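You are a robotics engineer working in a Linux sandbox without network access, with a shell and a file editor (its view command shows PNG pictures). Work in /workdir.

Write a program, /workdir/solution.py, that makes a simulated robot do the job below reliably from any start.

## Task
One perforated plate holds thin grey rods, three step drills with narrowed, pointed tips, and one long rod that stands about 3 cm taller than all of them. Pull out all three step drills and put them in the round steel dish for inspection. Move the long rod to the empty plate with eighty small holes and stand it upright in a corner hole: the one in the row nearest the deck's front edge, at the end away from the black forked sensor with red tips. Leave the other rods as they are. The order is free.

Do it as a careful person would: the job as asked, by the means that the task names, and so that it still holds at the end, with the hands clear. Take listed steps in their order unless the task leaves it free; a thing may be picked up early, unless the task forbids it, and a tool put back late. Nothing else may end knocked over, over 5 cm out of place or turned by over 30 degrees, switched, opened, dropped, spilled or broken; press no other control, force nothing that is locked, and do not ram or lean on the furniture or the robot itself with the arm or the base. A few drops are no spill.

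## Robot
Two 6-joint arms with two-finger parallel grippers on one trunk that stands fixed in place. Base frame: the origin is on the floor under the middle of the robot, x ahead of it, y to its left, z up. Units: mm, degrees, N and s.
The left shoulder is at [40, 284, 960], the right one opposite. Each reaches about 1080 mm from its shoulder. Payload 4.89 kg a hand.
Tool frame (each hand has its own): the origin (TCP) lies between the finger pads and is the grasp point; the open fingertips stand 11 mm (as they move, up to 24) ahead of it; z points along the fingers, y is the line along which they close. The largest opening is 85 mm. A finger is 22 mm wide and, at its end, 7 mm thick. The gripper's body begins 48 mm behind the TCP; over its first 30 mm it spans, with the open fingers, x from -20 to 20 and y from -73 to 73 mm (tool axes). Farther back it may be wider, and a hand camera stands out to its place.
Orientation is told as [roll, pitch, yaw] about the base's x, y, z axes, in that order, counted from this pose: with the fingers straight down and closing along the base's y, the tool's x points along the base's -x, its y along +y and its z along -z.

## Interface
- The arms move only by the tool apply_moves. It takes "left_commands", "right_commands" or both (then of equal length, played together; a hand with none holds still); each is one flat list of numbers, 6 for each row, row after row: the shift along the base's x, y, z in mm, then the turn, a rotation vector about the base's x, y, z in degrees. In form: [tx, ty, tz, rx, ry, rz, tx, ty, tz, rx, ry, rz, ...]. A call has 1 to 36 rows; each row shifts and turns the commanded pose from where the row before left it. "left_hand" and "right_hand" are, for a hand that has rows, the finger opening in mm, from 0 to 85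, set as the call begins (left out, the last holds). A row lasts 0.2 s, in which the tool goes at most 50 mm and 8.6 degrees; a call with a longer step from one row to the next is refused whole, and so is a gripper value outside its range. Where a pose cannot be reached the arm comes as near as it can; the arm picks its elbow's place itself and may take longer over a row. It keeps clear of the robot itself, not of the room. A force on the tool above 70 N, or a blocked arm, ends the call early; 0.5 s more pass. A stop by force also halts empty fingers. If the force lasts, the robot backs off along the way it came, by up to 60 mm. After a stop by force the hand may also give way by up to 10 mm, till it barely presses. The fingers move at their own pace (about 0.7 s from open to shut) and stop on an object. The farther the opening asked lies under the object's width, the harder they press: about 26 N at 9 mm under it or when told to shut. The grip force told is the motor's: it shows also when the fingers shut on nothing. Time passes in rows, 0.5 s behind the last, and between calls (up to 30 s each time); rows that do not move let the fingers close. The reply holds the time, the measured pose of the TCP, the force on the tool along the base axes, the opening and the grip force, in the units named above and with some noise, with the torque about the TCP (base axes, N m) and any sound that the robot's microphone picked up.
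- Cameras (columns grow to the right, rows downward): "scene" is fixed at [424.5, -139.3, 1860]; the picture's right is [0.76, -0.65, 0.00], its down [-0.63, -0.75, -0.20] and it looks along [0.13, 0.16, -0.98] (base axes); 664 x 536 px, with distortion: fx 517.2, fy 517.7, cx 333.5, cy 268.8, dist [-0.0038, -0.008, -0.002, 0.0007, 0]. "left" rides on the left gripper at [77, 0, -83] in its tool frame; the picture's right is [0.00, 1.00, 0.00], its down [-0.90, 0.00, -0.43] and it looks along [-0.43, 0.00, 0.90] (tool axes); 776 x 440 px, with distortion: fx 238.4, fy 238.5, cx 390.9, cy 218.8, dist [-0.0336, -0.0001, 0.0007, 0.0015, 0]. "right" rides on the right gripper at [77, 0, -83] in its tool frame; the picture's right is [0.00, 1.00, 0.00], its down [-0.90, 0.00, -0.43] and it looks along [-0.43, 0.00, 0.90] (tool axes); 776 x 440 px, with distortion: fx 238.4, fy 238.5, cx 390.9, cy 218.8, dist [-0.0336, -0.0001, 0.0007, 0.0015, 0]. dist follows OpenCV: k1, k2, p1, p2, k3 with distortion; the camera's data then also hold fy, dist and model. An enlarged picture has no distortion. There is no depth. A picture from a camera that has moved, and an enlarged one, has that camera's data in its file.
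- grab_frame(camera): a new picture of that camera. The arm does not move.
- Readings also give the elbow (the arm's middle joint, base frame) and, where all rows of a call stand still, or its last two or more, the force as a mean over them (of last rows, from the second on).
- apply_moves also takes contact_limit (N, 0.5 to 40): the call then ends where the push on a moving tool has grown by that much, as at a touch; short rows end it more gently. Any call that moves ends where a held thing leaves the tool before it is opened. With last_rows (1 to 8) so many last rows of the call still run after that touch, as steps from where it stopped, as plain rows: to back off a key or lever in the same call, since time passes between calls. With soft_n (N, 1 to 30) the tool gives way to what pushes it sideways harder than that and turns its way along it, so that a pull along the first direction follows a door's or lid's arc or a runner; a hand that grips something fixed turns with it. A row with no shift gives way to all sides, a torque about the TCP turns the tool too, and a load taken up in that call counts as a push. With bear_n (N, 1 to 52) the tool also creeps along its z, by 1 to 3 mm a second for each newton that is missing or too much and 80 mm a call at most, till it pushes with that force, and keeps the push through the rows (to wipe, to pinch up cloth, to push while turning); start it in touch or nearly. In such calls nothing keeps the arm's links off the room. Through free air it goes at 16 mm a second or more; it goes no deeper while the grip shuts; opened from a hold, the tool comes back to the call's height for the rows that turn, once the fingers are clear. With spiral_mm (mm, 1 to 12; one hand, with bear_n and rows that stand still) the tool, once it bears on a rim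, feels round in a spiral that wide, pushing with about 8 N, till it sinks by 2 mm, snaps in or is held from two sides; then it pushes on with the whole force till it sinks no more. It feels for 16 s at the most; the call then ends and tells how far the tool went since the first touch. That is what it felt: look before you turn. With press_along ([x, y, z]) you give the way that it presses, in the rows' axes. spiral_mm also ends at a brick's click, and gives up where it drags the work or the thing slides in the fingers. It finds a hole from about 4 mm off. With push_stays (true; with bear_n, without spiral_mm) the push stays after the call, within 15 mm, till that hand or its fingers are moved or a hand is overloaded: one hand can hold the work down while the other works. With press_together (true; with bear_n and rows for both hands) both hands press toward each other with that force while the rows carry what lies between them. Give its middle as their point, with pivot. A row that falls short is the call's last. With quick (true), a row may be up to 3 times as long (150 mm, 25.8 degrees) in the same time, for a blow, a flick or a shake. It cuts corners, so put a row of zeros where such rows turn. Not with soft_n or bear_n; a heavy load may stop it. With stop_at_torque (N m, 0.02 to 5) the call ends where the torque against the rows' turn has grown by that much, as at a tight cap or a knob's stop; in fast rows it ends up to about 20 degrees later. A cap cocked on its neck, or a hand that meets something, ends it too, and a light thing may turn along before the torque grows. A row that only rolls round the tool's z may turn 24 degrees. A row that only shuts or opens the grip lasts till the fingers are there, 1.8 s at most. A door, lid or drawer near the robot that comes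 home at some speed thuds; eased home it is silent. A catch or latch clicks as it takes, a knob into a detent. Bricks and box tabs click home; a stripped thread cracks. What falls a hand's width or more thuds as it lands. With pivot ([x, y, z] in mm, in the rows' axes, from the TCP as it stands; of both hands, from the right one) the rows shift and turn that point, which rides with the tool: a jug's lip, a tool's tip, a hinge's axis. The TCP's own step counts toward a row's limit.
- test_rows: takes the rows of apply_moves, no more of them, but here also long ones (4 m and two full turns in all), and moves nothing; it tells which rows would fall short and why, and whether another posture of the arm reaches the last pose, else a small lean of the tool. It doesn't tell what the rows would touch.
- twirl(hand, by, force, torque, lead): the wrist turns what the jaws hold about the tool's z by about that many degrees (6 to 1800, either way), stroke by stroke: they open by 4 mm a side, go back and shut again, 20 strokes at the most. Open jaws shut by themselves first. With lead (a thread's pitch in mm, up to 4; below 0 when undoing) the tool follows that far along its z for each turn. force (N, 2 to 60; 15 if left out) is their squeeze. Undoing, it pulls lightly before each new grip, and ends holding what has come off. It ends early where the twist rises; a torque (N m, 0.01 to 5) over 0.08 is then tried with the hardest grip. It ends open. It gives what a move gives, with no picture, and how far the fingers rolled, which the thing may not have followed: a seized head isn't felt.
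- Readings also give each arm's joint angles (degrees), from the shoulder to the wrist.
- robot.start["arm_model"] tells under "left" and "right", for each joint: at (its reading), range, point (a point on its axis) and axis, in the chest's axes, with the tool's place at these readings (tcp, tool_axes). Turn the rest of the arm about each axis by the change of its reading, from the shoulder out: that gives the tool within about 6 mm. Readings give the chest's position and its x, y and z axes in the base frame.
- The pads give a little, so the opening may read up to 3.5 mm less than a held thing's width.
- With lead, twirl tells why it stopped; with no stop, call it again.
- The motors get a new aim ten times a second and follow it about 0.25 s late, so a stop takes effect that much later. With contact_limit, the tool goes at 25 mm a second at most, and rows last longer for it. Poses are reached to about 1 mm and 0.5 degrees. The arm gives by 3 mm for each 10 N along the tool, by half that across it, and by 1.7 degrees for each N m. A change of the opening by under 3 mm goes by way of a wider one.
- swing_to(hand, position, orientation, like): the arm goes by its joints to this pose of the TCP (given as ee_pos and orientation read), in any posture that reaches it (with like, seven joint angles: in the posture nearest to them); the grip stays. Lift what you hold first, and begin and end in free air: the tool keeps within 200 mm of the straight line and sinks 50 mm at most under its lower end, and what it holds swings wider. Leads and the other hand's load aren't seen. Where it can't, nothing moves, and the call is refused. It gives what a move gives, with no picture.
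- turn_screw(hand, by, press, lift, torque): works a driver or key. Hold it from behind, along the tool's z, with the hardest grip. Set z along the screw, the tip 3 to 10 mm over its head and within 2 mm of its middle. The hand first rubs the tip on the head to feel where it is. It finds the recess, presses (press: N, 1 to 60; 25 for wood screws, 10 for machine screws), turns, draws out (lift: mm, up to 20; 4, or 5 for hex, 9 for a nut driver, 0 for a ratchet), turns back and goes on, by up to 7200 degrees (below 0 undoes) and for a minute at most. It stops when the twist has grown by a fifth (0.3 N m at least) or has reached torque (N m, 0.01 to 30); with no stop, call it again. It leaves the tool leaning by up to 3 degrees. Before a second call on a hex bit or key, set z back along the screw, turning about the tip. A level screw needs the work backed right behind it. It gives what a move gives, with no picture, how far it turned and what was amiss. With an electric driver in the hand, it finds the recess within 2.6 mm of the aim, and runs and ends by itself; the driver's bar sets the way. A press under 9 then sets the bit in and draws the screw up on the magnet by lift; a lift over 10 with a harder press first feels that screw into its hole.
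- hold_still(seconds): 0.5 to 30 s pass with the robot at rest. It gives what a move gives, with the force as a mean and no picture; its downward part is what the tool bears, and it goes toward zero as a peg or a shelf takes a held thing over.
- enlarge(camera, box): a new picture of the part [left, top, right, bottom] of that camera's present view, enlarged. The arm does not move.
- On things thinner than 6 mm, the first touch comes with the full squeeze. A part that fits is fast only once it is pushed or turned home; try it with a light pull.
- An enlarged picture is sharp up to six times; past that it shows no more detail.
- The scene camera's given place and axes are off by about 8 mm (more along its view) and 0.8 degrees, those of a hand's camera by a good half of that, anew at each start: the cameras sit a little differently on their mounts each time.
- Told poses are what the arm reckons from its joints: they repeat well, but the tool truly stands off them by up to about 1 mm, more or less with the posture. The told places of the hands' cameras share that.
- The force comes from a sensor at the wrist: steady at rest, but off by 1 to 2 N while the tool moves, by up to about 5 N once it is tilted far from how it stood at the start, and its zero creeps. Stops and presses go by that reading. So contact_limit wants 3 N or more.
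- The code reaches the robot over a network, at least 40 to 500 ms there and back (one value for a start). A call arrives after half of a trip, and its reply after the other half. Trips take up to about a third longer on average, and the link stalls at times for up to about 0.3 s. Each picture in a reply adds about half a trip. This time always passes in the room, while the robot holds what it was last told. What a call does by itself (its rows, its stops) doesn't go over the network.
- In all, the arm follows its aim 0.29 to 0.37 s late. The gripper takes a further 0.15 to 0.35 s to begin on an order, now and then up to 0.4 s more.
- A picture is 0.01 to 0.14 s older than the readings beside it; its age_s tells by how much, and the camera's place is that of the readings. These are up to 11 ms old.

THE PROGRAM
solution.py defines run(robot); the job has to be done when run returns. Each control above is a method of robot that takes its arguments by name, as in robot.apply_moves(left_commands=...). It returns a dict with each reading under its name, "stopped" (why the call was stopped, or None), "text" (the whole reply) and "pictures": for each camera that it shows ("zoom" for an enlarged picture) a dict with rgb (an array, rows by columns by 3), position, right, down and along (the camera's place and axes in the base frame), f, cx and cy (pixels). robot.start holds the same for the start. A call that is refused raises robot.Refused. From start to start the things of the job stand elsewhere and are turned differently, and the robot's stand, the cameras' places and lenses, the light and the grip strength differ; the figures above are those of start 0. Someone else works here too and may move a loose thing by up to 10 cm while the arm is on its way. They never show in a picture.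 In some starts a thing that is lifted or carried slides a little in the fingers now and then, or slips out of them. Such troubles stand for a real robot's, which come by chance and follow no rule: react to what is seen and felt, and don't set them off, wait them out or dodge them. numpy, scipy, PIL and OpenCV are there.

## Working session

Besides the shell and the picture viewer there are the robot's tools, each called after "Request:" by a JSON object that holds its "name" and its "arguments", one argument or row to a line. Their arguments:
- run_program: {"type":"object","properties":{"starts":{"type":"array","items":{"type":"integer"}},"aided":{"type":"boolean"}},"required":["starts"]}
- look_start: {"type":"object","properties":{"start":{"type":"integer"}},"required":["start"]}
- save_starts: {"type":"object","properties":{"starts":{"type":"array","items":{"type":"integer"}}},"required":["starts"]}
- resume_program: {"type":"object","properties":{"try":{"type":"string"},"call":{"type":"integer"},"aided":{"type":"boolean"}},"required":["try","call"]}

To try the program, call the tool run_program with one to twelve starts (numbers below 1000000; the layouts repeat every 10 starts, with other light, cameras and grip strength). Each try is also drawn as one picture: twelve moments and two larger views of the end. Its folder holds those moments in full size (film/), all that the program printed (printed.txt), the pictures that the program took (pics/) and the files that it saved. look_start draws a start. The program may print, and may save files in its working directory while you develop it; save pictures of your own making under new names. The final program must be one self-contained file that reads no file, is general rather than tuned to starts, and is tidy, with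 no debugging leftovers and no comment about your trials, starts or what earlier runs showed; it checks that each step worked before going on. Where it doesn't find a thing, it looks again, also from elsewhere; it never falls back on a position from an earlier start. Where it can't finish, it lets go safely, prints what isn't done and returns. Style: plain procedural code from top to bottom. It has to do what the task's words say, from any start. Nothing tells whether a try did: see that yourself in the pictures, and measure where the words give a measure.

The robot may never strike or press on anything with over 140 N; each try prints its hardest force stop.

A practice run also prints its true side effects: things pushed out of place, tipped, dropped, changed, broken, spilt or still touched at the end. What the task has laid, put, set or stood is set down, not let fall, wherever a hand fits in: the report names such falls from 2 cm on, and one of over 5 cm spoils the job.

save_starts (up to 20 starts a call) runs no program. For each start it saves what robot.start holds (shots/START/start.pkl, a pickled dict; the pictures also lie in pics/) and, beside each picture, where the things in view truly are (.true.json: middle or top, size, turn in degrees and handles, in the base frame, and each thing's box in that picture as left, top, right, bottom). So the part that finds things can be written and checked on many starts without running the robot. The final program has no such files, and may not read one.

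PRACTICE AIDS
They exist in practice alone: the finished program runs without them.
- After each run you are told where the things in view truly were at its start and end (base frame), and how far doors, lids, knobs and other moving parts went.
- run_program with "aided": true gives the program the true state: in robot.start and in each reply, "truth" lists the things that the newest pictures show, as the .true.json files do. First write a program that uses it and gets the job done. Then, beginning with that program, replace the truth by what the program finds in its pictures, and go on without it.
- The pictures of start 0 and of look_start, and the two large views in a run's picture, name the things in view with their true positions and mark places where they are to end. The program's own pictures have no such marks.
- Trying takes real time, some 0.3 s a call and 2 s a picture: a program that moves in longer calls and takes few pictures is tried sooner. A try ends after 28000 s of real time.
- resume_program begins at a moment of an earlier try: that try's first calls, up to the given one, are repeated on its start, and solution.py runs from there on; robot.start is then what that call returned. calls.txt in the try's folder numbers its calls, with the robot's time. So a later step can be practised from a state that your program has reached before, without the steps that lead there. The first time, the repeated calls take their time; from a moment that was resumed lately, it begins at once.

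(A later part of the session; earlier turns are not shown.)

```bash
cd /workdir; mkdir -p dev; cat > dev/kin.py <<'E'
import numpy as np, pickle
from scipy.spatial.transform import Rotation as Rot
from scipy.optimize import least_squares
S=pickle.load(open('/workdir/shots/0/start.pkl','rb'))
def fk(hand,q,S=S,pts=False):
    m=S['arm_model'][hand]; R=np.eye(3); t=np.zeros(3); P=[]
    for i in range(7):
        a=np.array(m['axis'][i]); p=np.array(m['point'][i])
        P.append(R@p+t+S['chest position'])
        if not a.any(): continue
        r=Rot.from_rotvec(a/np.linalg.norm(a)*np.radians(q[i]-m['at'][i])).as_matrix()
        t=t+R@(p-r@p); R=R@r
    out=(R@m['tcp']+t+S['chest position'], R@np.array(m['tool_axes']).T)
    return out+(np.array(P),) if pts else out
def ik(hand,p,R,q0):
    m=S['arm_model'][hand]; idx=[0,1,3,4,5,6]
    def f(x):
        q=np.zeros(7); q[idx]=x; a,b=fk(hand,q)
        return np.r_[a-p,300*Rot.from_matrix(b@R.T).as_rotvec()]
    lo=np.array(m['range'])[idx,0].copy(); hi=np.array(m['range'])[idx,1].copy(); lo[-1]=-400;hi[-1]=400
    r=least_squares(f,np.array(q0,float)[idx],bounds=(lo,hi))
    q=np.zeros(7); q[idx]=r.x
    return q,np.linalg.norm(r.fun)
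def tool(yaw,tilt,top=True):
    y,t=np.radians([yaw,tilt]); h=np.array([np.cos(y),np.sin(y),0]); up=np.array([0,0,1.])
    z=h*np.sin(t)-up*np.cos(t); x=h*np.cos(t)+up*np.sin(t)
    if not top: x=-x
    return np.c_[x,np.cross(z,x),z]
if __name__=='__main__':
    np.set_printoptions(precision=0,suppress=True,linewidth=200)
    for hand,p,sg in [('right',[958,23,930],1),('right',[958,-77,930],1),('left',[958,-60,930],-1)]:
        print(hand,p)
        for tilt in (30,45,60,70,80):
            for yaw in (0,30,45,60,75,90):
                q,e=ik(hand,np.array(p,float),tool(sg*yaw,tilt),[10,50,0,40,150,90,180])
                if e<1: print('  tilt',tilt,'yaw',yaw,q)
E
python3 dev/kin.py
cat > solution.py <<'E'
import numpy as np, cv2, pickle
def proj(c,P):
    d=np.array(P,float)-c['position']; z=d@c['along']
    return np.array([c['cx']+c['f']*(d@c['right'])/z, c['cy']+c['f']*(d@c['down'])/z])
def run(robot):
    c=robot.start['pictures']['scene']
    T=robot.start['truth']
    print(T)
    T=T['things'] if isinstance(T,dict) else T
    rod=[t for t in T if t['name']=='long carbide rod'][0]['centre']
    dish=[t for t in T if t['name']=='weighing dish'][0]['centre']
    for P,w in [(rod,55),(np.array(rod)+[-60,45,-20],80),(np.array(rod)+[-284,50,-30],90),(dish,55)]:
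        u,v=proj(c,P)
        r=robot.enlarge(camera='scene',box=[int(u-w),int(v-w*.8),int(u+w),int(v+w*.8)])
        print(r['text']); print({k:(v if k!='rgb' else v.shape) for k,v in r['pictures']['zoom'].items()}, r.keys())
    r=robot.apply_moves(right_commands=[0,0,10,0,0,0]*3,right_hand=30)
    print(r['text'],r.keys(),r['pictures'].keys())
    r=robot.test_rows(right_commands=[400,300,0,0,0,0])
    print(r)
    r=robot.enlarge(camera='right',box=[291,220,491,400])
    print({k:(v if k!='rgb' else v.shape) for k,v in r['pictures']['zoom'].items()}, r.keys())
    r=robot.enlarge(camera='right',box=[0,0,776,440])
    print({k:(v if k!='rgb' else v.shape) for k,v in r['pictures']['zoom'].items()}, r.keys())
E
```

```text
right [958, 23, 930]
  tilt 30 yaw 0 [ 21.  72.   0.  18. 118. 100. 198.]
  tilt 30 yaw 30 [ 17.  67.   0.  27. 124.  84. 169.]
  tilt 30 yaw 45 [ 15.  69.   0.  24. 119.  76. 153.]
  tilt 30 yaw 60 [ 13.  74.   0.  11. 107.  69. 138.]
  tilt 45 yaw 0 [ 22.  66.   0.  39. 148. 106. 196.]
  tilt 45 yaw 30 [ 16.  62.   0.  46. 153.  80. 170.]
  tilt 45 yaw 45 [ 13.  63.   0.  44. 147.  68. 156.]
  tilt 45 yaw 60 [ 11.  66.   0.  37. 136.  58. 141.]
  tilt 45 yaw 75 [  9.  72.   0.  22. 117.  50. 123.]
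  tilt 60 yaw 0 [ 23.  68.   0.  45. 171. 110. 192.]
  tilt 60 yaw 30 [ 16.  64.   0.  53. 177.  77. 173.]
  tilt 60 yaw 45 [ 12.  65.   0.  51. 171.  62. 162.]
  tilt 60 yaw 60 [  9.  68.   0.  44. 159.  48. 148.]
  tilt 60 yaw 75 [  7.  72.   0.  33. 137.  37. 129.]
  tilt 70 yaw 0 [ 24.  72.   0.  44. 184. 112. 189.]
  tilt 70 yaw 30 [ 15.  68.   0.  54. 191.  76. 175.]
  tilt 70 yaw 45 [ 11.  69.   0.  51. 186.  58. 167.]
  tilt 70 yaw 60 [  8.  72.   0.  43. 174.  42. 156.]
  tilt 70 yaw 75 [  6.  76.   0.  31. 152.  29. 138.]
  tilt 70 yaw 90 [  5.  87.   0.   2. 103.  21. 105.]
  tilt 80 yaw 0 [ 24.  78.   0.  39. 196. 114. 184.]
  tilt 80 yaw 30 [ 15.  73.   0.  51. 203.  75. 177.]
  tilt 80 yaw 45 [ 11.  75.   0.  46. 199.  56. 173.]
  tilt 80 yaw 60 [  7.  80.   0.  35. 188.  39. 167.]
  tilt 80 yaw 75 [  5.  89.   0.  14. 166.  23. 155.]
right [958, -77, 930]
  tilt 30 yaw 0 [ 15.  60.   0.  42. 131.  97. 193.]
  tilt 30 yaw 30 [ 10.  58.   0.  45. 132.  80. 163.]
  tilt 30 yaw 45 [  9.  60.   0.  42. 126.  73. 147.]
  tilt 30 yaw 60 [  7.  63.   0.  35. 116.  66. 131.]
  tilt 30 yaw 75 [  6.  69.   0.  21. 101.  62. 114.]
  tilt 45 yaw 0 [ 16.  58.   0.  55. 157. 101. 191.]
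  tilt 45 yaw 30 [  9.  56.   0.  59. 158.  75. 165.]
  tilt 45 yaw 45 [  6.  57.   0.  56. 151.  64. 151.]
  tilt 45 yaw 60 [  4.  59.   0.  49. 138.  54. 134.]
  tilt 45 yaw 75 [  3.  64.   0.  37. 118.  48. 115.]
  tilt 45 yaw 90 [ 2. 78.  0.  5. 85. 45. 93.]
  tilt 60 yaw 0 [ 16.  61.   0.  61. 180. 104. 188.]
  tilt 60 yaw 30 [  8.  59.   0.  65. 181.  71. 169.]
  tilt 60 yaw 45 [  5.  60.   0.  61. 174.  56. 157.]
  tilt 60 yaw 60 [  2.  62.   0.  55. 159.  43. 141.]
  tilt 60 yaw 75 [  0.  65.   0.  45. 134.  33. 119.]
  tilt 60 yaw 90 [-0. 73.  0. 21. 94. 30. 90.]
  tilt 70 yaw 0 [ 17.  65.   0.  60. 194. 106. 186.]
  tilt 70 yaw 30 [  8.  62.   0.  65. 196.  69. 172.]
  tilt 70 yaw 45 [  4.  64.   0.  61. 189.  52. 163.]
  tilt 70 yaw 60 [  1.  67.   0.  54. 175.  36. 150.]
  tilt 70 yaw 75 [ -1.  69.   0.  45. 148.  24. 127.]
  tilt 70 yaw 90 [-1. 74.  0. 25. 96. 20. 87.]
  tilt 80 yaw 0 [ 17.  70.   0.  57. 206. 107. 183.]
  tilt 80 yaw 30 [  7.  68.   0.  62. 209.  68. 176.]
  tilt 80 yaw 45 [  3.  70.   0.  56. 203.  49. 171.]
  tilt 80 yaw 60 [  0.  74.   0.  46. 191.  32. 163.]
  tilt 80 yaw 75 [ -1.  78.   0.  36. 167.  17. 144.]
  tilt 80 yaw 90 [-2. 75.  0. 26. 91. 10. 79.]
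left [958, -60, 930]
  tilt 30 yaw 30 [ 19.  74.   0.  14. 118.  85. 171.]
  tilt 30 yaw 45 [ 17.  77.   0.   7. 111.  77. 156.]
  tilt 45 yaw 0 [ 25.  71.   0.  29. 142. 107. 198.]
  tilt 45 yaw 30 [ 19.  66.   0.  40. 150.  82. 172.]
  tilt 45 yaw 45 [ 16.  66.   0.  37. 145.  70. 158.]
  tilt 45 yaw 60 [ 13.  70.   0.  30. 134.  59. 143.]
  tilt 45 yaw 75 [ 12.  79.   0.   8. 111.  51. 125.]
  tilt 60 yaw 0 [ 26.  72.   0.  37. 166. 112. 194.]
  tilt 60 yaw 30 [ 18.  67.   0.  48. 174.  80. 174.]
  tilt 60 yaw 45 [ 14.  68.   0.  46. 169.  64. 164.]
  tilt 60 yaw 60 [ 12.  70.   0.  38. 158.  50. 151.]
  tilt 60 yaw 75 [ 10.  76.   0.  25. 136.  38. 132.]
  tilt 70 yaw 0 [ 26.  76.   0.  36. 180. 115. 190.]
  tilt 70 yaw 30 [ 18.  70.   0.  48. 188.  79. 176.]
  tilt 70 yaw 45 [ 14.  71.   0.  45. 184.  61. 168.]
  tilt 70 yaw 60 [ 11.  75.   0.  37. 173.  44. 158.]
  tilt 70 yaw 75 [  8.  81.   0.  23. 151.  30. 142.]
  tilt 80 yaw 0 [ 27.  82.   0.  30. 190. 116. 185.]
  tilt 80 yaw 30 [ 18.  75.   0.  45. 200.  78. 178.]
  tilt 80 yaw 45 [ 13.  77.   0.  41. 196.  59. 174.]
  tilt 80 yaw 60 [ 10.  83.   0.  28. 185.  41. 168.]
```

Request:
{"name": "run_program", "arguments": {
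  "starts": [9],
  "aided": true
}}

```text
start 9: the program ran to its end; ended at 4 s after 8 calls; force stops 0; side effects: none; picture: runs/002_start9/film.png
truly, at the start (base frame, mm): step drill middle [958.0, -29.0, 906.0], turned 10.0 degrees; weighing dish middle [332.0, 2.0, 820.0], turned -34.0 degrees; step drill middle [959.0, 40.0, 906.0], turned -90.0 degrees; step drill middle [958.0, 23.0, 906.0], turned -40.0 degrees; long carbide rod middle [958.0, 6.0, 924.0], turned -90.0 degrees; plate D row 1 hole 10 top [614.0, -22.0, 865.0], turned -89.0 degrees; eighty-hole perforated plate middle [674.0, 56.0, 876.0], turned -89.0 degrees; green start button middle [536.0, -335.0, 850.0], slid to -0.0 (shut 0.0, open 4.0); black stop button middle [536.0, -385.0, 850.0], slid to -0.0 (shut 0.0, open 4.0); thin carbide rod middle [838.0, 128.0, 907.0], turned -90.0 degrees; blue count clear button middle [536.0, -435.0, 850.0], slid to -0.0 (shut 0.0, open 4.0); thin carbide rod middle [838.0, 111.0, 907.0], turned -53.0 degrees; thin carbide rod middle [838.0, 94.0, 907.0], turned -16.0 degrees; thin carbide rod middle [838.0, 77.0, 907.0], turned 21.0 degrees; thin carbide rod middle [837.0, 59.0, 907.0], turned 58.0 degrees; thin carbide rod middle [856.0, 128.0, 907.0], turned -90.0 degrees
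truly, at the end (base frame, mm): step drill middle [958.0, -29.0, 906.0], turned 10.0 degrees; weighing dish middle [332.0, 2.0, 820.0], turned -34.0 degrees; step drill middle [959.0, 40.0, 906.0], turned -90.0 degrees; step drill middle [958.0, 23.0, 906.0], turned -40.0 degrees; long carbide rod middle [958.0, 6.0, 924.0], turned -90.0 degrees; plate D row 1 hole 10 top [614.0, -22.0, 865.0], turned -89.0 degrees; eighty-hole perforated plate middle [674.0, 56.0, 876.0], turned -89.0 degrees; green start button middle [536.0, -335.0, 850.0], slid to -0.0 (shut 0.0, open 4.0); black stop button middle [536.0, -385.0, 850.0], slid to -0.0 (shut 0.0, open 4.0); thin carbide rod middle [838.0, 128.0, 907.0], turned -90.0 degrees; thin carbide rod middle [838.0, 111.0, 907.0], turned -53.0 degrees; thin carbide rod middle [838.0, 94.0, 907.0], turned -16.0 degrees; thin carbide rod middle [838.0, 77.0, 907.0], turned 21.0 degrees; thin carbide rod middle [837.0, 59.0, 907.0], turned 58.0 degrees; thin carbide rod middle [856.0, 128.0, 907.0], turned -90.0 degrees; thin carbide rod middle [837.0, 42.0, 907.0], turned 95.0 degrees
truly, parts that move: green start button slides from 0 (shut) to 4 (open) mm: -0 at the start, -0 to -0 on the way, -0 at the end; black stop button slides from 0 (shut) to 4 (open) mm: -0 at the start, -0 to -0 on the way, -0 at the end; blue count clear button slides from 0 (shut) to 4 (open) mm: -0 at the start, -0 to -0 on the way, -0 at the end
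centre': [958.0, 6.0, 924.0], 'size': [11.0, 11.0, 118.0], 'yaw': -90.0, 'tilt': 0, 'foot_top_z': [865.0, 983.0]}, {'name': 'plate D row 1 hole 10', 'top': [614.0, -22.0, 865.0], 'size': [12.0, 12.0], 'yaw': -89.0}, {'name': 'eighty-hole perforated plate', 'centre': [674.0, 56.0, 876.0], 'size': [190.0, 150.0, 28.0], 'yaw': -89.0, 'tilt': 0, 'foot_top_z': [862.0, 890.0]}, {'name': 'green start button', 'centre': [536.0, -335.0, 850.0], 'handles': [[530.0, -335.0, 850.0]], 'moves': 'slides', 'axis': [1.0, 0.0, 0.0], 'now': -0.0, 'shut_open': [0.0, 4.0]}, {'name': 'black stop button', 'centre': [536.0, -385.0, 850.0], 'handles': [[530.0, -385.0, 850.0]], 'moves': 'slides', 'axis': [1.0, 0.0, 0.0], 'now': -0.0, 'shut_open': [0.0, 4.0]}, {'name': 'thin carbide rod', 'centre': [838.0, 128.0, 907.0], 'size': [11.0, 11.0, 85.0], 'yaw': -90.0, 'tilt': 0, 'foot_top_z': [865.0, 950.0]}, {'name': 'thin carbide rod', 'centre': [838.0, 111.0, 907.0], 'size': [11.0, 11.0, 85.0], 'yaw': -53.0, 'tilt': 0, 'foot_top_z': [865.0, 950.0]}, {'name': 'thin carbide rod', 'centre': [838.0, 94.0, 907.0], 'size': [11.0, 11.0, 85.0], 'yaw': -16.0, 'tilt': 0, 'foot_top_z': [865.0, 950.0]}, {'name': 'thin carbide rod', 'centre': [838.0, 77.0, 907.0], 'size': [11.0, 11.0, 85.0], 'yaw': 21.0, 'tilt': 0, 'foot_top_z': [865.0, 950.0]}, {'name': 'thin carbide rod', 'centre': [837.0, 59.0, 907.0], 'size': [11.0, 11.0, 85.0], 'yaw': 58.0, 'tilt': 0, 'foot_top_z': [865.0, 950.0]}, {'name': 'thin carbide rod', 'centre': [856.0, 128.0, 907.0], 'size': [11.0, 11.0, 85.0], 'yaw': -90.0, 'tilt': 0, 'foot_top_z': [865.0, 950.0]}, {'name': 'thin carbide rod', 'centre': [837.0, 42.0, 907.0], 'size': [11.0, 11.0, 85.0], 'yaw': 95.0, 'tilt': 0, 'foot_top_z': [865.0, 950.0]}], 'pictures': {}}
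{'position': array([ 453.2, -180.1, 1236.4]), 'right': array([1.e-03, 1.e+00, 7.e-04]), 'down': array([ 0.9018, -0.0013,  0.4321]), 'along': array([ 4.321e-01,  2.000e-04, -9.018e-01]), 'f': 570.9, 'cx': 388.6, 'cy': -3.1, 'age_s': 0.04, 'rgb': (443, 776, 3)} dict_keys(['stopped', 'text', '2.39 times; it has an f, cx and cy of its own', 'truth', 'pictures'])
{'position': array([ 453.3, -180.1, 1236.4]), 'right': array([1.e-03, 1.e+00, 7.e-04]), 'down': array([ 0.9018, -0.0013,  0.4322]), 'along': array([ 4.322e-01,  2.000e-04, -9.018e-01]), 'f': 193.4, 'cx': 400.2, 'cy': 221.6, 'age_s': 0.038, 'rgb': (443, 776, 3)} dict_keys(['stopped', 'text', '0.81 times; it has an f, cx and cy of its own', 'truth', 'pictures'])
```

```bash
cd /workdir; ls -R runs | head -50; cat runs/002_start9/calls.txt; cut -c1-700 runs/002_start9/printed.txt | tail -n +2; cat > dev/mont.py <<'E'
import sys
from PIL import Image, ImageDraw
out=sys.argv[1]; cols=int(sys.argv[2]); fs=sys.argv[3:]
ims=[Image.open(f).convert('RGB') for f in fs]
w=max(i.width for i in ims); h=max(i.height for i in ims)
W=Image.new('RGB',(w*cols,h*((len(ims)+cols-1)//cols)))
for k,i in enumerate(ims):
    ImageDraw.Draw(i).text((3,3),fs[k][-40:],fill=(255,255,0)); W.paste(i,(w*(k%cols),h*(k//cols)))
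if W.width>1600: W=W.resize((1600,W.height*1600//W.width),Image.LANCZOS)
W.save(out)
E
python3 dev/mont.py /tmp/m.png 2 runs/002_start9/pics/*zoom*.png
```

```text
runs:
002_start9

runs/002_start9:
calls.txt
film
film.png
pics
printed.txt
solution.py

runs/002_start9/film:
00_0s.png
01_0s.png
02_0s.png
03_0s.png
04_0s.png
05_0s.png
06_4s.png
07_4s.png
08_4s.png
09_4s.png
10_4s.png
11_4s.png

runs/002_start9/pics:
000_left.json
000_left.png
000_right.json
000_right.png
000_scene.json
000_scene.png
001_zoom.json
001_zoom.png
002_zoom.json
002_zoom.png
003_zoom.json
003_zoom.png
004_zoom.json
004_zoom.png
007_zoom.json
007_zoom.png
008_zoom.json
008_zoom.png
1 0.2 s enlarge
2 0.7 s enlarge
3 1.1 s enlarge
4 1.5 s enlarge
5 3.1 s apply_moves
6 3.5 s test_rows
7 3.8 s enlarge
8 4.2 s enlarge
6.04 times; it has an f, cx and cy of its own
{'position': array([ 107.4,   29.8, 2195.5]), 'right': array([-0.0768, -0.997 ,  0.    ]), 'down': array([-0.941 ,  0.0725, -0.3304]), 'along': array([ 0.3294, -0.0254, -0.9438]), 'f': 3400.8, 'cx': 431.6, 'cy': 1146.2, 'age_s': 0.055, 'rgb': (536, 664, 3)} dict_keys(['stopped', 'text', '6.04 times; it has an f, cx and cy of its own', 'truth', 'pictures'])
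4.15 times; it has an f, cx and cy of its own
{'position': array([ 107.4,   29.8, 2195.5]), 'right': array([-0.0768, -0.997 ,  0.    ]), 'down': array([-0.941 ,  0.0725, -0.3304]), 'along': array([ 0.3294, -0.0254, -0.9438]), 'f': 2337.0, 'cx': 462.6, 'cy': 768.0, 'age_s': 0.067, 'rgb': (536, 664, 3)} dict_keys(['stopped', 'text', '4.15 times; it has an f, cx and cy of its own', 'truth', 'pictures'])
3.69 times; it has an f, cx and cy of its own
{'position': array([ 107.4,   29.8, 2195.5]), 'right': array([-0.0768, -0.997 ,  0.    ]), 'down': array([-0.941 ,  0.0725, -0.3304]), 'along': array([ 0.3294, -0.0254, -0.9438]), 'f': 2076.8, 'cx': 437.2, 'cy': 418.0, 'age_s': 0.032, 'rgb': (536, 664, 3)} dict_keys(['stopped', 'text', '3.69 times; it has an f, cx and cy of its own', 'truth', 'pictures'])
6.03 times; it has an f, cx and cy of its own
{'position': array([ 107.4,   29.8, 2195.5]), 'right': array([-0.0768, -0.997 ,  0.    ]), 'down': array([-0.941 ,  0.0725, -0.3304]), 'along': array([ 0.3294, -0.0254, -0.9438]), 'f': 3395.7, 'cx': 311.0, 'cy': -324.2, 'age_s': 0.044, 'rgb': (536, 664, 3)} dict_keys(['stopped', 'text', '6.03 times; it has an f, cx and cy of its own', 'truth', 'pictures'])
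t: 3.1
left_ee_pos: [532.4, 175.2, 1116.6]
left_orientation: [0.0, 0.0, 0.0]
left_force: [-0.2, -0.4, 0.2]
left_torque: [0.05, -0.02, 0.0]
left_finger_gap: 85.3
left_grip_force: 0.2
left_joint angles: [12.8, 3.2, 0.0, 90.5, 93.8, 90.0, 12.8]
left_elbow: [82.1, 408.3, 1384.1]
right_ee_pos: [529.8, -181.0, 1154.2]
right_orientation: [0.1, -0.1, 0.0]
right_force: [0.1, 0.1, 0.0]
right_torque: [-0.04, 0.02, 0.0]
right_finger_gap: 29.9
right_grip_force: 0.0
right_joint angles: [12.2, 2.3, 0.0, 86.0, 88.5, 89.9, 12.2]
right_elbow: [74.7, -410.0, 1385.2]
right joints allow a turn about the tool's z of: [160.0, -180.0]
chest position: [-0.1, -0.0, 960.0]
chest axes: [[1.0, 0.0, 0.0], [0.0, 1.0, 0.0], [0.0, 0.0, 1.0]] dict_keys(['stopped', 'text', 't', 'left_ee_pos', 'left_orientation', 'left_force', 'left_torque', 'left_finger_gap', 'left_grip_force', 'left_joint angles', 'left_elbow', 'right_ee_pos', 'right_orientation', 'right_force', 'right_torque', 'right_finger_gap', 'right_grip_force', 'right_joint angles', 'right_elbow', "right joints allow a turn about the tool's z of", 'chest position', 'chest axes', 'truth', 'pictures']) dict_keys([])
{'stopped': None, 'text': 'right hand would fall short: row 1 (row 1: joint 3 at its end (1 is at the shoulder); short by 221.0 mm and 0.0 degrees; no clear posture reaches the last pose from here)', 'right hand would fall short': 'row 1 (row 1: joint 3 at its end (1 is at the shoulder); short by 221.0 mm and 0.0 degrees; no clear posture reaches the last pose from here)', 'truth': [{'name': 'step drill', 'centre': [958.0, -29.0, 906.0], 'size': [11.0, 11.0, 82.0], 'yaw': 10.0, 'tilt': 0, 'foot_top_z': [865.0, 947.0]}, {'name': 'weighing dish', 'centre': [332.0, 2.0, 820.0], 'size': [104.0, 101.0, 41.0], 'yaw': -34.0, 'tilt': 0, 'foot_top_z':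 [800.0, 841.0]}, {'name': 'step drill', 'centre':
{'position': array([ 453.2, -180.1, 1236.4]), 'right': array([1.e-03, 1.e+00, 7.e-04]), 'down': array([ 0.9018, -0.0013,  0.4321]), 'along': array([ 4.321e-01,  2.000e-04, -9.018e-01]), 'f': 570.9, 'cx': 388.6, 'cy': -3.1, 'age_s': 0.04, 'rgb': (443, 776, 3)} dict_keys(['stopped', 'text', '2.39 times; it has an f, cx and cy of its own', 'truth', 'pictures'])
{'position': array([ 453.3, -180.1, 1236.4]), 'right': array([1.e-03, 1.e+00, 7.e-04]), 'down': array([ 0.9018, -0.0013,  0.4322]), 'along': array([ 4.322e-01,  2.000e-04, -9.018e-01]), 'f': 193.4, 'cx': 400.2, 'cy': 221.6, 'age_s': 0.038, 'rgb': (443, 776, 3)} dict_keys(['stopped', 'text', '0.81 times; it has an f, cx and cy of its own', 'truth', 'pictures'])
```

View /tmp/m.png

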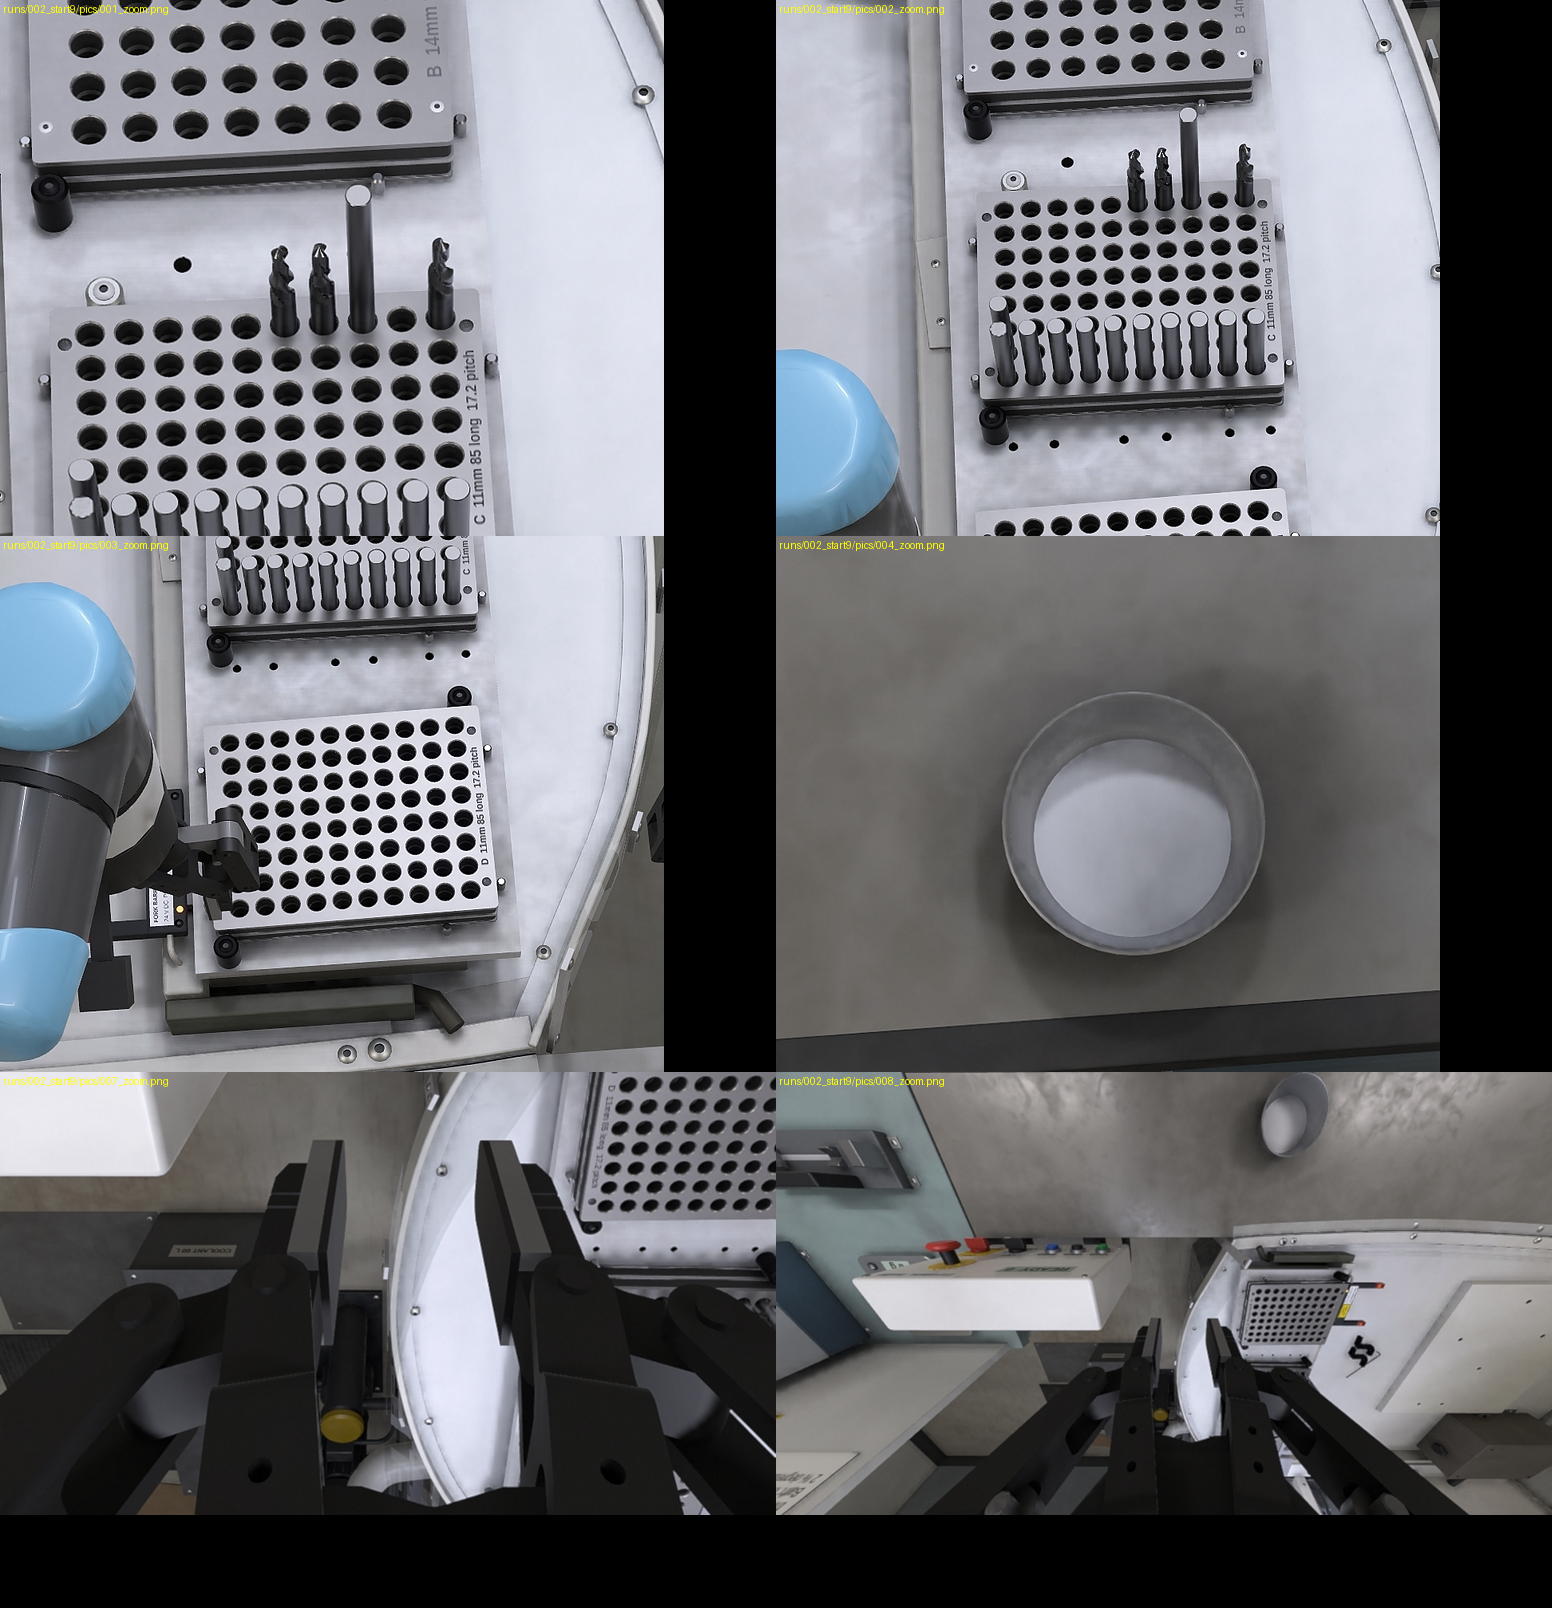

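View /workdir/runs/002_start9/film.png

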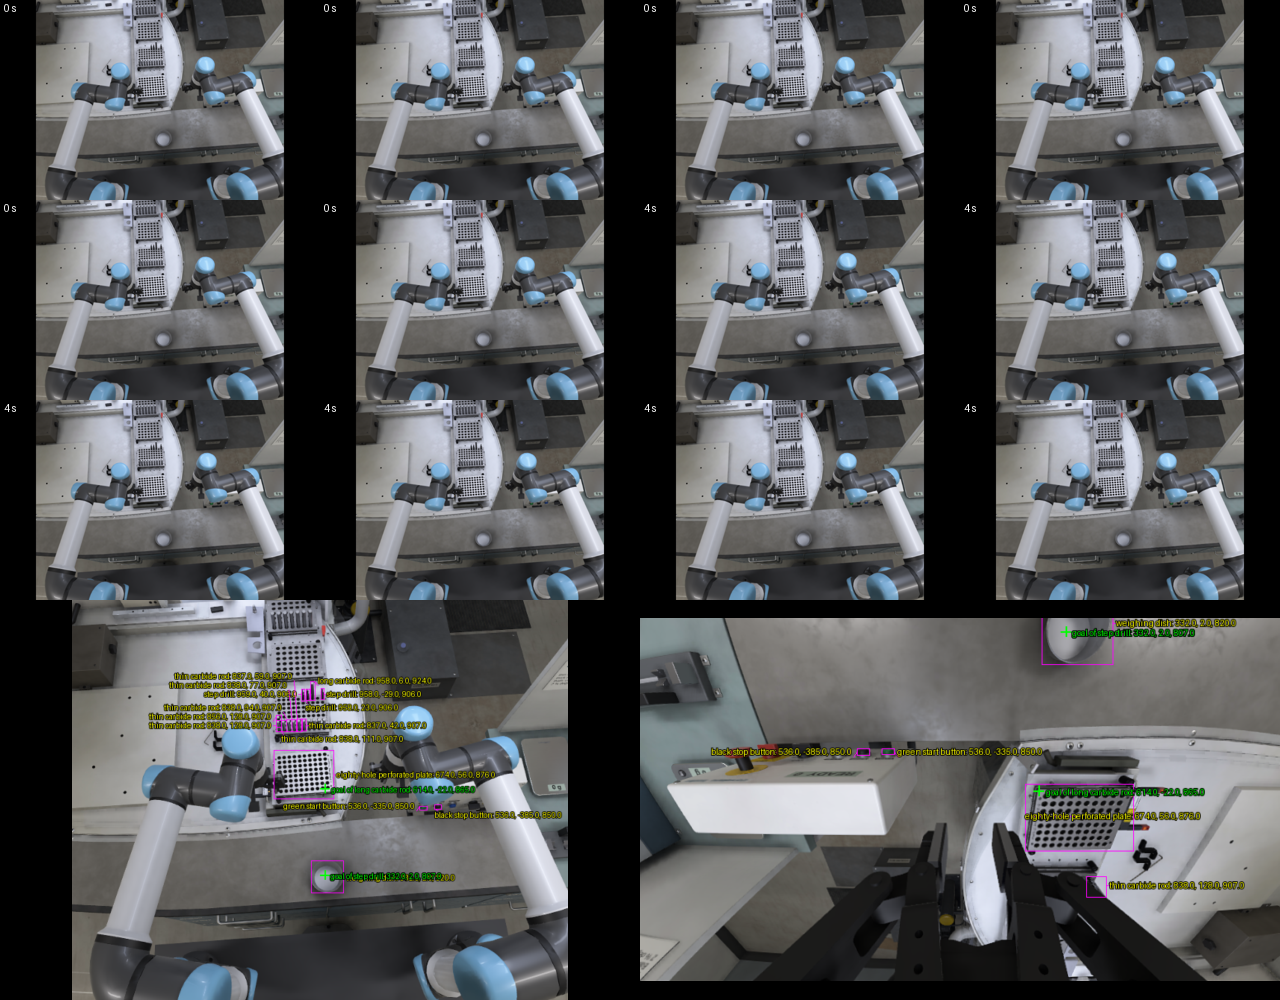

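```bash
cd /workdir; cat > dev/base.py <<'E'
import numpy as np, cv2, pickle
from scipy.spatial.transform import Rotation as Rot
UP=np.array([0,0,1.])
np.set_printoptions(precision=1,suppress=True,linewidth=200)
S={}; LOG=[]; ANG={'left':[-180.,0.],'right':[180.,0.]}
def tool(yaw,tilt):
    y,t=np.radians([yaw,tilt]); h=np.array([np.cos(y),np.sin(y),0])
    z=h*np.sin(t)-UP*np.cos(t); x=h*np.cos(t)+UP*np.sin(t)
    return np.c_[x,np.cross(z,x),z]
def pose(hand):
    return np.array(S[hand+'_ee_pos']), Rot.from_euler('xyz',S[hand+'_orientation'],degrees=True).as_matrix()@np.diag([-1.,1,-1])
def note(r,tag,hand='left'):
    S.update({k:v for k,v in r.items() if k!='pictures'})
    print(tag,'t',S['t'],S[hand+'_ee_pos'],S[hand+'_orientation'],'F',S[hand+'_force'],'T',S[hand+'_torque'],'gap',S[hand+'_finger_gap'],S[hand+'_grip_force'],'q',S[hand+'_joint angles'],r['stopped'],[ (k,v) for k,v in r.items() if not k.startswith(('left_','right_','chest','left joints','right joints')) and k not in('t','text','truth','pictures','stopped')])
    return r
def move(robot,hand,p,yaw=None,tilt=None,gap=None,step=40,tag='move',tail=0,**kw):
    p0,R0=pose(hand); a0=np.array(ANG[hand]); a1=np.array([a0[0] if yaw is None else yaw,a0[1] if tilt is None else tilt],float)
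    p=np.array(p,float)
    n=int(max(1,np.ceil(np.linalg.norm(p-p0)/step),np.ceil(np.linalg.norm(a1-a0)/7)))
    rows=[]; R=R0
    for i in range(1,n+1):
        R1=tool(*(a0+(a1-a0)*i/n)); rows.append(np.r_[(p-p0)/n,Rot.from_matrix(R1@R.T).as_rotvec(degrees=True)]); R=R1
    rows+=[np.zeros(6)]*tail
    ANG[hand]=list(a1)
    if gap is not None: kw[hand+'_hand']=gap
    for k in range(0,len(rows),36):
        r=note(robot.apply_moves(**{hand+'_commands':np.ravel(rows[k:k+36]).tolist()},**kw),tag,hand)
        if r['stopped']: break
    print('    err',pose(hand)[0]-p,Rot.from_matrix(pose(hand)[1]@tool(*a1).T).as_rotvec(degrees=True))
    return r
def proj(c,P):
    d=np.array(P,float)-c['position']; z=d@c['along']
    return np.array([c['cx']+c['f']*(d@c['right'])/z, c['cy']+c['f']*(d@c['down'])/z])
def camnow(robot,name):
    c=dict(robot.start['pictures'][name])
    if name!='scene':
        p,R=pose(name); c.update(position=p+R@[77,0,-83],right=R@[0,1,0],down=R@[-.903,0,-.43],along=R@[-.43,0,.903])
    return c
def look(robot,name,P=None,rad=100,tag=''):
    if P is None: r=robot.grab_frame(camera=name); pic=r['pictures'][name]
    else:
        c=camnow(robot,name); u,v=proj(c,P); h=c['f']*rad/((np.array(P)-c['position'])@c['along']); H,W=c['rgb'].shape[:2]; w=h*W/H
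        r=robot.enlarge(camera=name,box=[int(max(0,u-w)),int(max(0,v-h)),int(min(W,u+w)),int(min(H,v+h))]); pic=r['pictures']['zoom']
    if 'truth' in r: S['truth']=r['truth']
    LOG.append(dict(name=name,tag=tag,pic=pic,S=dict(S)))
    return pic
def truth(name,T=None):
    return [t for t in (T or S['truth']) if t['name']==name]
def save(): pickle.dump(LOG,open('log.pkl','wb'))
def view(robot,hand,P,yaw,tilt,dist,off=15):
    R=tool(yaw,tilt); a=np.radians(25.5-off); d=R@[-np.sin(a),0,np.cos(a)]
    return move(robot,hand,np.array(P)-dist*d-R@[77,0,-83],yaw,tilt,tail=1)
E
cat > dev/e1.py <<'E'
def run(robot):
    try: job(robot)
    finally: save()
def job(robot):
    S.update({k:v for k,v in robot.start.items() if k!='pictures'})
    T=robot.start['truth']
    rod=np.array(truth('long carbide rod',T)[0]['centre']); dish=np.array(truth('weighing dish',T)[0]['centre'])
    drills=sorted([np.array(t['centre']) for t in truth('step drill',T)],key=lambda p:-p[1])
    hole=np.array(truth('plate D row 1 hole 10',T)[0]['top'])
    D=np.array(truth('eighty-hole perforated plate',T)[0]['centre']); D[2]=890; C=D+[225,-6,0]
    move(robot,'right',[450,-520,1250])
    look(robot,'scene')
    for yaw,tilt,dist in [(-180,0,260),(-250,10,230),(-70,0,230),(-70,60,230)]:
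        view(robot,'left',D,yaw,tilt,dist); look(robot,'left',D,100,'D')
    look(robot,'left')
    for yaw,tilt,dist in [(-40,45,260),(-80,45,260),(-70,70,260)]:
        view(robot,'left',C+[0,0,20],yaw,tilt,dist); look(robot,'left',C+[0,0,20],110,'C')
    look(robot,'left')
    def grip(P,z,yaw,tilt,zg):
        R=tool(yaw,tilt); g=np.array([P[0],P[1],z])-R[:,2]*zg
        move(robot,'left',[g[0],g[1],1030],yaw,tilt,gap=24)
        move(robot,'left',g,step=15,tail=1)
        move(robot,'left',g,step=15,tail=1)
        look(robot,'left',tag='pre')
        move(robot,'left',g,gap=0,tail=4,tag='close')
        look(robot,'left',[P[0],P[1],z],45,tag='closed')
        move(robot,'left',g+[0,0,40],step=6,tag='pull')
        move(robot,'left',g+[0,0,110],step=20,tag='pull')
        look(robot,'left',tag='held')
        print([t for t in S['truth'] if t['name'] in('step drill','long carbide rod')])
    grip(rod,968,-60,60,8)
    R=tool(-70,60); g=np.array([hole[0],hole[1],968])-R[:,2]*8
    move(robot,'left',g+[0,0,110],-70,60)
    move(robot,'left',g+[0,0,32],step=20,tail=1)
    move(robot,'left',g+[0,0,32],step=20,tail=1)
    look(robot,'left',hole+[0,0,70],70,tag='hover'); look(robot,'scene',hole+[0,0,50],90)
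    print(truth('long carbide rod'))
    r=move(robot,'left',g-[0,0,3],step=3,contact_limit=6,tag='insert'); print(r['text'])
    print(truth('long carbide rod'))
    p=pose('left')[0]
    move(robot,'left',p,gap=30,tail=3)
    move(robot,'left',p+[0,0,80])
    for k,d in enumerate(drills):
        grip(d,914,-73 if k<2 else -65,70 if k<2 else 65,18)
        move(robot,'left',[dish[0],dish[1],1000],-180,-20)
        R=tool(-180,-20); g=np.array([dish[0],dish[1],800])-R[:,2]*18
        move(robot,'left',g+[0,0,70])
        look(robot,'left',tag='dish')
        print(truth('step drill'))
        r=move(robot,'left',g,step=4,contact_limit=5,tag='lay')
        print(truth('step drill'))
        look(robot,'scene',dish,90)
        p=pose('left')[0]
        move(robot,'left',p,gap=22,tail=3)
        move(robot,'left',p+[0,0,170])
        look(robot,'left',dish,70,tag='dish')
        print(truth('step drill'))
        move(robot,'left',[600,200,1080],-120,30)
E
cat dev/base.py dev/e1.py > solution.py
```

```text
(no output)
```

Request:
{"name": "run_program", "arguments": {
  "starts": [1],
  "aided": true
}}

```text
start 1: the program ran to its end; ended at 156 s after 89 calls; force stops 0; side effects: none; picture: runs/003_start1/film.png
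truly, at the start (base frame, mm): step drill middle [958.0, -129.0, 906.0], turned 10.0 degrees; weighing dish middle [419.0, -154.0, 820.0], turned 147.0 degrees; step drill middle [959.0, -60.0, 906.0], turned -90.0 degrees; step drill middle [958.0, -77.0, 906.0], turned -40.0 degrees; long carbide rod middle [958.0, -94.0, 924.0], turned -90.0 degrees; plate D row 1 hole 10 top [614.0, -122.0, 865.0], turned -89.0 degrees; green start button middle [536.0, -435.0, 850.0], slid to -0.0 (shut 0.0, open 4.0); black stop button middle [536.0, -485.0, 850.0], slid to -0.0 (shut 0.0, open 4.0); eighty-hole perforated plate middle [674.0, -44.0, 876.0], turned -89.0 degrees; blue count clear button middle [536.0, -535.0, 850.0], slid to -0.0 (shut 0.0, open 4.0); console emergency stop middle [519.0, -650.0, 935.0], slid to 0.0 (shut 0.0, open 8.0); thin carbide rod middle [838.0, 28.0, 907.0], turned -90.0 degrees; cell light switch middle [531.0, -606.0, 852.0], turned to 90.0 degrees (shut 0.0, open 90.0); thin carbide rod middle [838.0, 11.0, 907.0], turned -53.0 degrees; thin carbide rod middle [838.0, -6.0, 907.0], turned -16.0 degrees; thin carbide rod middle [856.0, 28.0, 907.0], turned -90.0 degrees
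truly, at the end (base frame, mm): step drill middle [435.0, -166.0, 821.0], turned 81.0 degrees; weighing dish middle [429.0, -153.0, 820.0], turned 148.0 degrees; step drill middle [430.0, -155.0, 814.0], turned 69.0 degrees; step drill middle [428.0, -146.0, 819.0], turned -86.0 degrees; long carbide rod middle [613.0, -122.0, 924.0], turned -97.0 degrees; plate D row 1 hole 10 top [613.0, -121.0, 865.0], turned -90.0 degrees; eighty-hole perforated plate middle [673.0, -44.0, 876.0], turned -90.0 degrees; thin carbide rod middle [839.0, 28.0, 907.0], turned -90.0 degrees; console emergency stop middle [519.0, -650.0, 935.0], slid to 0.0 (shut 0.0, open 8.0); thin carbide rod middle [838.0, 11.0, 907.0], turned -53.0 degrees; thin carbide rod middle [856.0, 28.0, 907.0], turned -91.0 degrees; cranked gripper jaw middle [823.0, 248.0, 806.0], turned -90.0 degrees; thin carbide rod middle [838.0, -6.0, 907.0], turned -16.0 degrees; thin carbide rod middle [838.0, -23.0, 907.0], turned 21.0 degrees; thin carbide rod middle [837.0, -41.0, 907.0], turned 58.0 degrees; cranked gripper jaw middle [865.0, 245.0, 806.0], turned -90.0 degrees
truly, parts that move: green start button slides from 0 (shut) to 4 (open) mm: -0 at the start, -0 to -0 on the way, -0 at the end; black stop button slides from 0 (shut) to 4 (open) mm: -0 at the start, -0 to -0 on the way, -0 at the end; blue count clear button slides from 0 (shut) to 4 (open) mm: -0 at the start, -0 to -0 on the way, -0 at the end; console emergency stop slides from 0 (shut) to 8 (open) mm: 0 at the start, 0 to 0 on the way, 0 at the end; cell light switch turns from 0 (shut) to 90 (open) degrees: 90 at the start, 90 to 90 on the way, 90 at the end; jaws drawer slides from 0 (shut) to 420 (open) mm: 0 at the start, 0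 to 0 on the way, 0 at the end; main switch turns from 0 (shut) to 90 (open) degrees: 90 at the start, 90 to 90 on the way, 90 at the end
5, 0.0, 98.0, 140.4, 105.6, 50.5] None []
    err [-0.1  0.1 -0.2] [-0.4 -0.1 -0.3]
[{'name': 'step drill', 'centre': [456.0, -154.0, 859.0], 'size': [11.0, 11.0, 82.0], 'yaw': -94.0, 'tilt': 72, 'foot_top_z': [840.0, 878.0]}, {'name': 'step drill', 'centre': [430.0, -155.0, 814.0], 'size': [11.0, 11.0, 82.0], 'yaw': 69.0, 'tilt': 99, 'foot_top_z': [800.0, 828.0]}, {'name': 'step drill', 'centre': [428.0, -145.0, 819.0], 'size': [11.0, 11.0, 82.0], 'yaw': -86.0, 'tilt': 89, 'foot_top_z': [812.0, 826.0]}]
lay t 148.2 [412.5, -154.4, 849.7] [0.2, -20.1, 0.1] F [0.7, 1.1, 0.7] T [-0.14, 0.06, -0.04] gap 7.1 21.9 q [52.7, 32.9, 0.0, 98.9, 144.2, 106.0, 51.1] stopped in row 12 (left hand): the force on the tool changed by as much as was asked; the commanded pose now lies on the row's line, as far along as the tool got [('stopped in row 12 (left hand)', "the force on the tool changed by as much as was asked; the commanded pose now lies on the row's line, as far along as the tool got")]
    err [-0.3 -0.4 32.8] [ 0.2 -0.1  0.2]
[{'name': 'step drill', 'centre': [456.0, -154.0, 841.0], 'size': [11.0, 11.0, 82.0], 'yaw': -85.0, 'tilt': 104, 'foot_top_z': [824.0, 858.0]}, {'name': 'step drill', 'centre': [430.0, -155.0, 814.0], 'size': [11.0, 11.0, 82.0], 'yaw': 69.0, 'tilt': 99, 'foot_top_z': [800.0, 828.0]}, {'name': 'step drill', 'centre': [429.0, -145.0, 819.0], 'size': [11.0, 11.0, 82.0], 'yaw': -86.0, 'tilt': 90, 'foot_top_z': [812.0, 825.0]}]
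move t 150.4 [412.5, -154.4, 849.8] [0.2, -20.1, 0.1] F [0.8, 0.7, 0.0] T [-0.1, 0.08, -0.01] gap 22.4 0.2 q [52.7, 32.9, 0.0, 98.9, 144.1, 106.0, 51.1] None []
    err [0.  0.  0.1] [ 0.2 -0.1  0.2]
move t 152.3 [412.6, -154.3, 1020.0] [-0.3, -20.0, 0.2] F [0.5, 1.1, -0.6] T [-0.12, 0.03, -0.04] gap 22.4 0.1 q [52.6, 21.0, 0.0, 88.6, 122.2, 105.6, 51.0] None []
    err [0.1 0.1 0.3] [-0.3 -0.   0.1]
[{'name': 'step drill', 'centre': [435.0, -166.0, 821.0], 'size': [11.0, 11.0, 82.0], 'yaw': 81.0, 'tilt': 109, 'foot_top_z': [800.0, 842.0]}, {'name': 'step drill', 'centre': [430.0, -155.0, 814.0], 'size': [11.0, 11.0, 82.0], 'yaw': 69.0, 'tilt': 99, 'foot_top_z': [800.0, 828.0]}, {'name': 'step drill', 'centre': [428.0, -146.0, 819.0], 'size': [11.0, 11.0, 82.0], 'yaw': -86.0, 'tilt': 90, 'foot_top_z': [812.0, 825.0]}]
move t 156.2 [600.0, 199.6, 1080.5] [-0.4, 30.2, 59.7] F [-2.8, -0.8, -2.1] T [-0.08, -0.28, 0.19] gap 22.4 0.0 q [-1.9, 15.2, 0.0, 82.3, 80.7, 64.5, 54.1] None []
    err [ 0.  -0.4  0.5] [-0.3 -0.2 -0.1]
```

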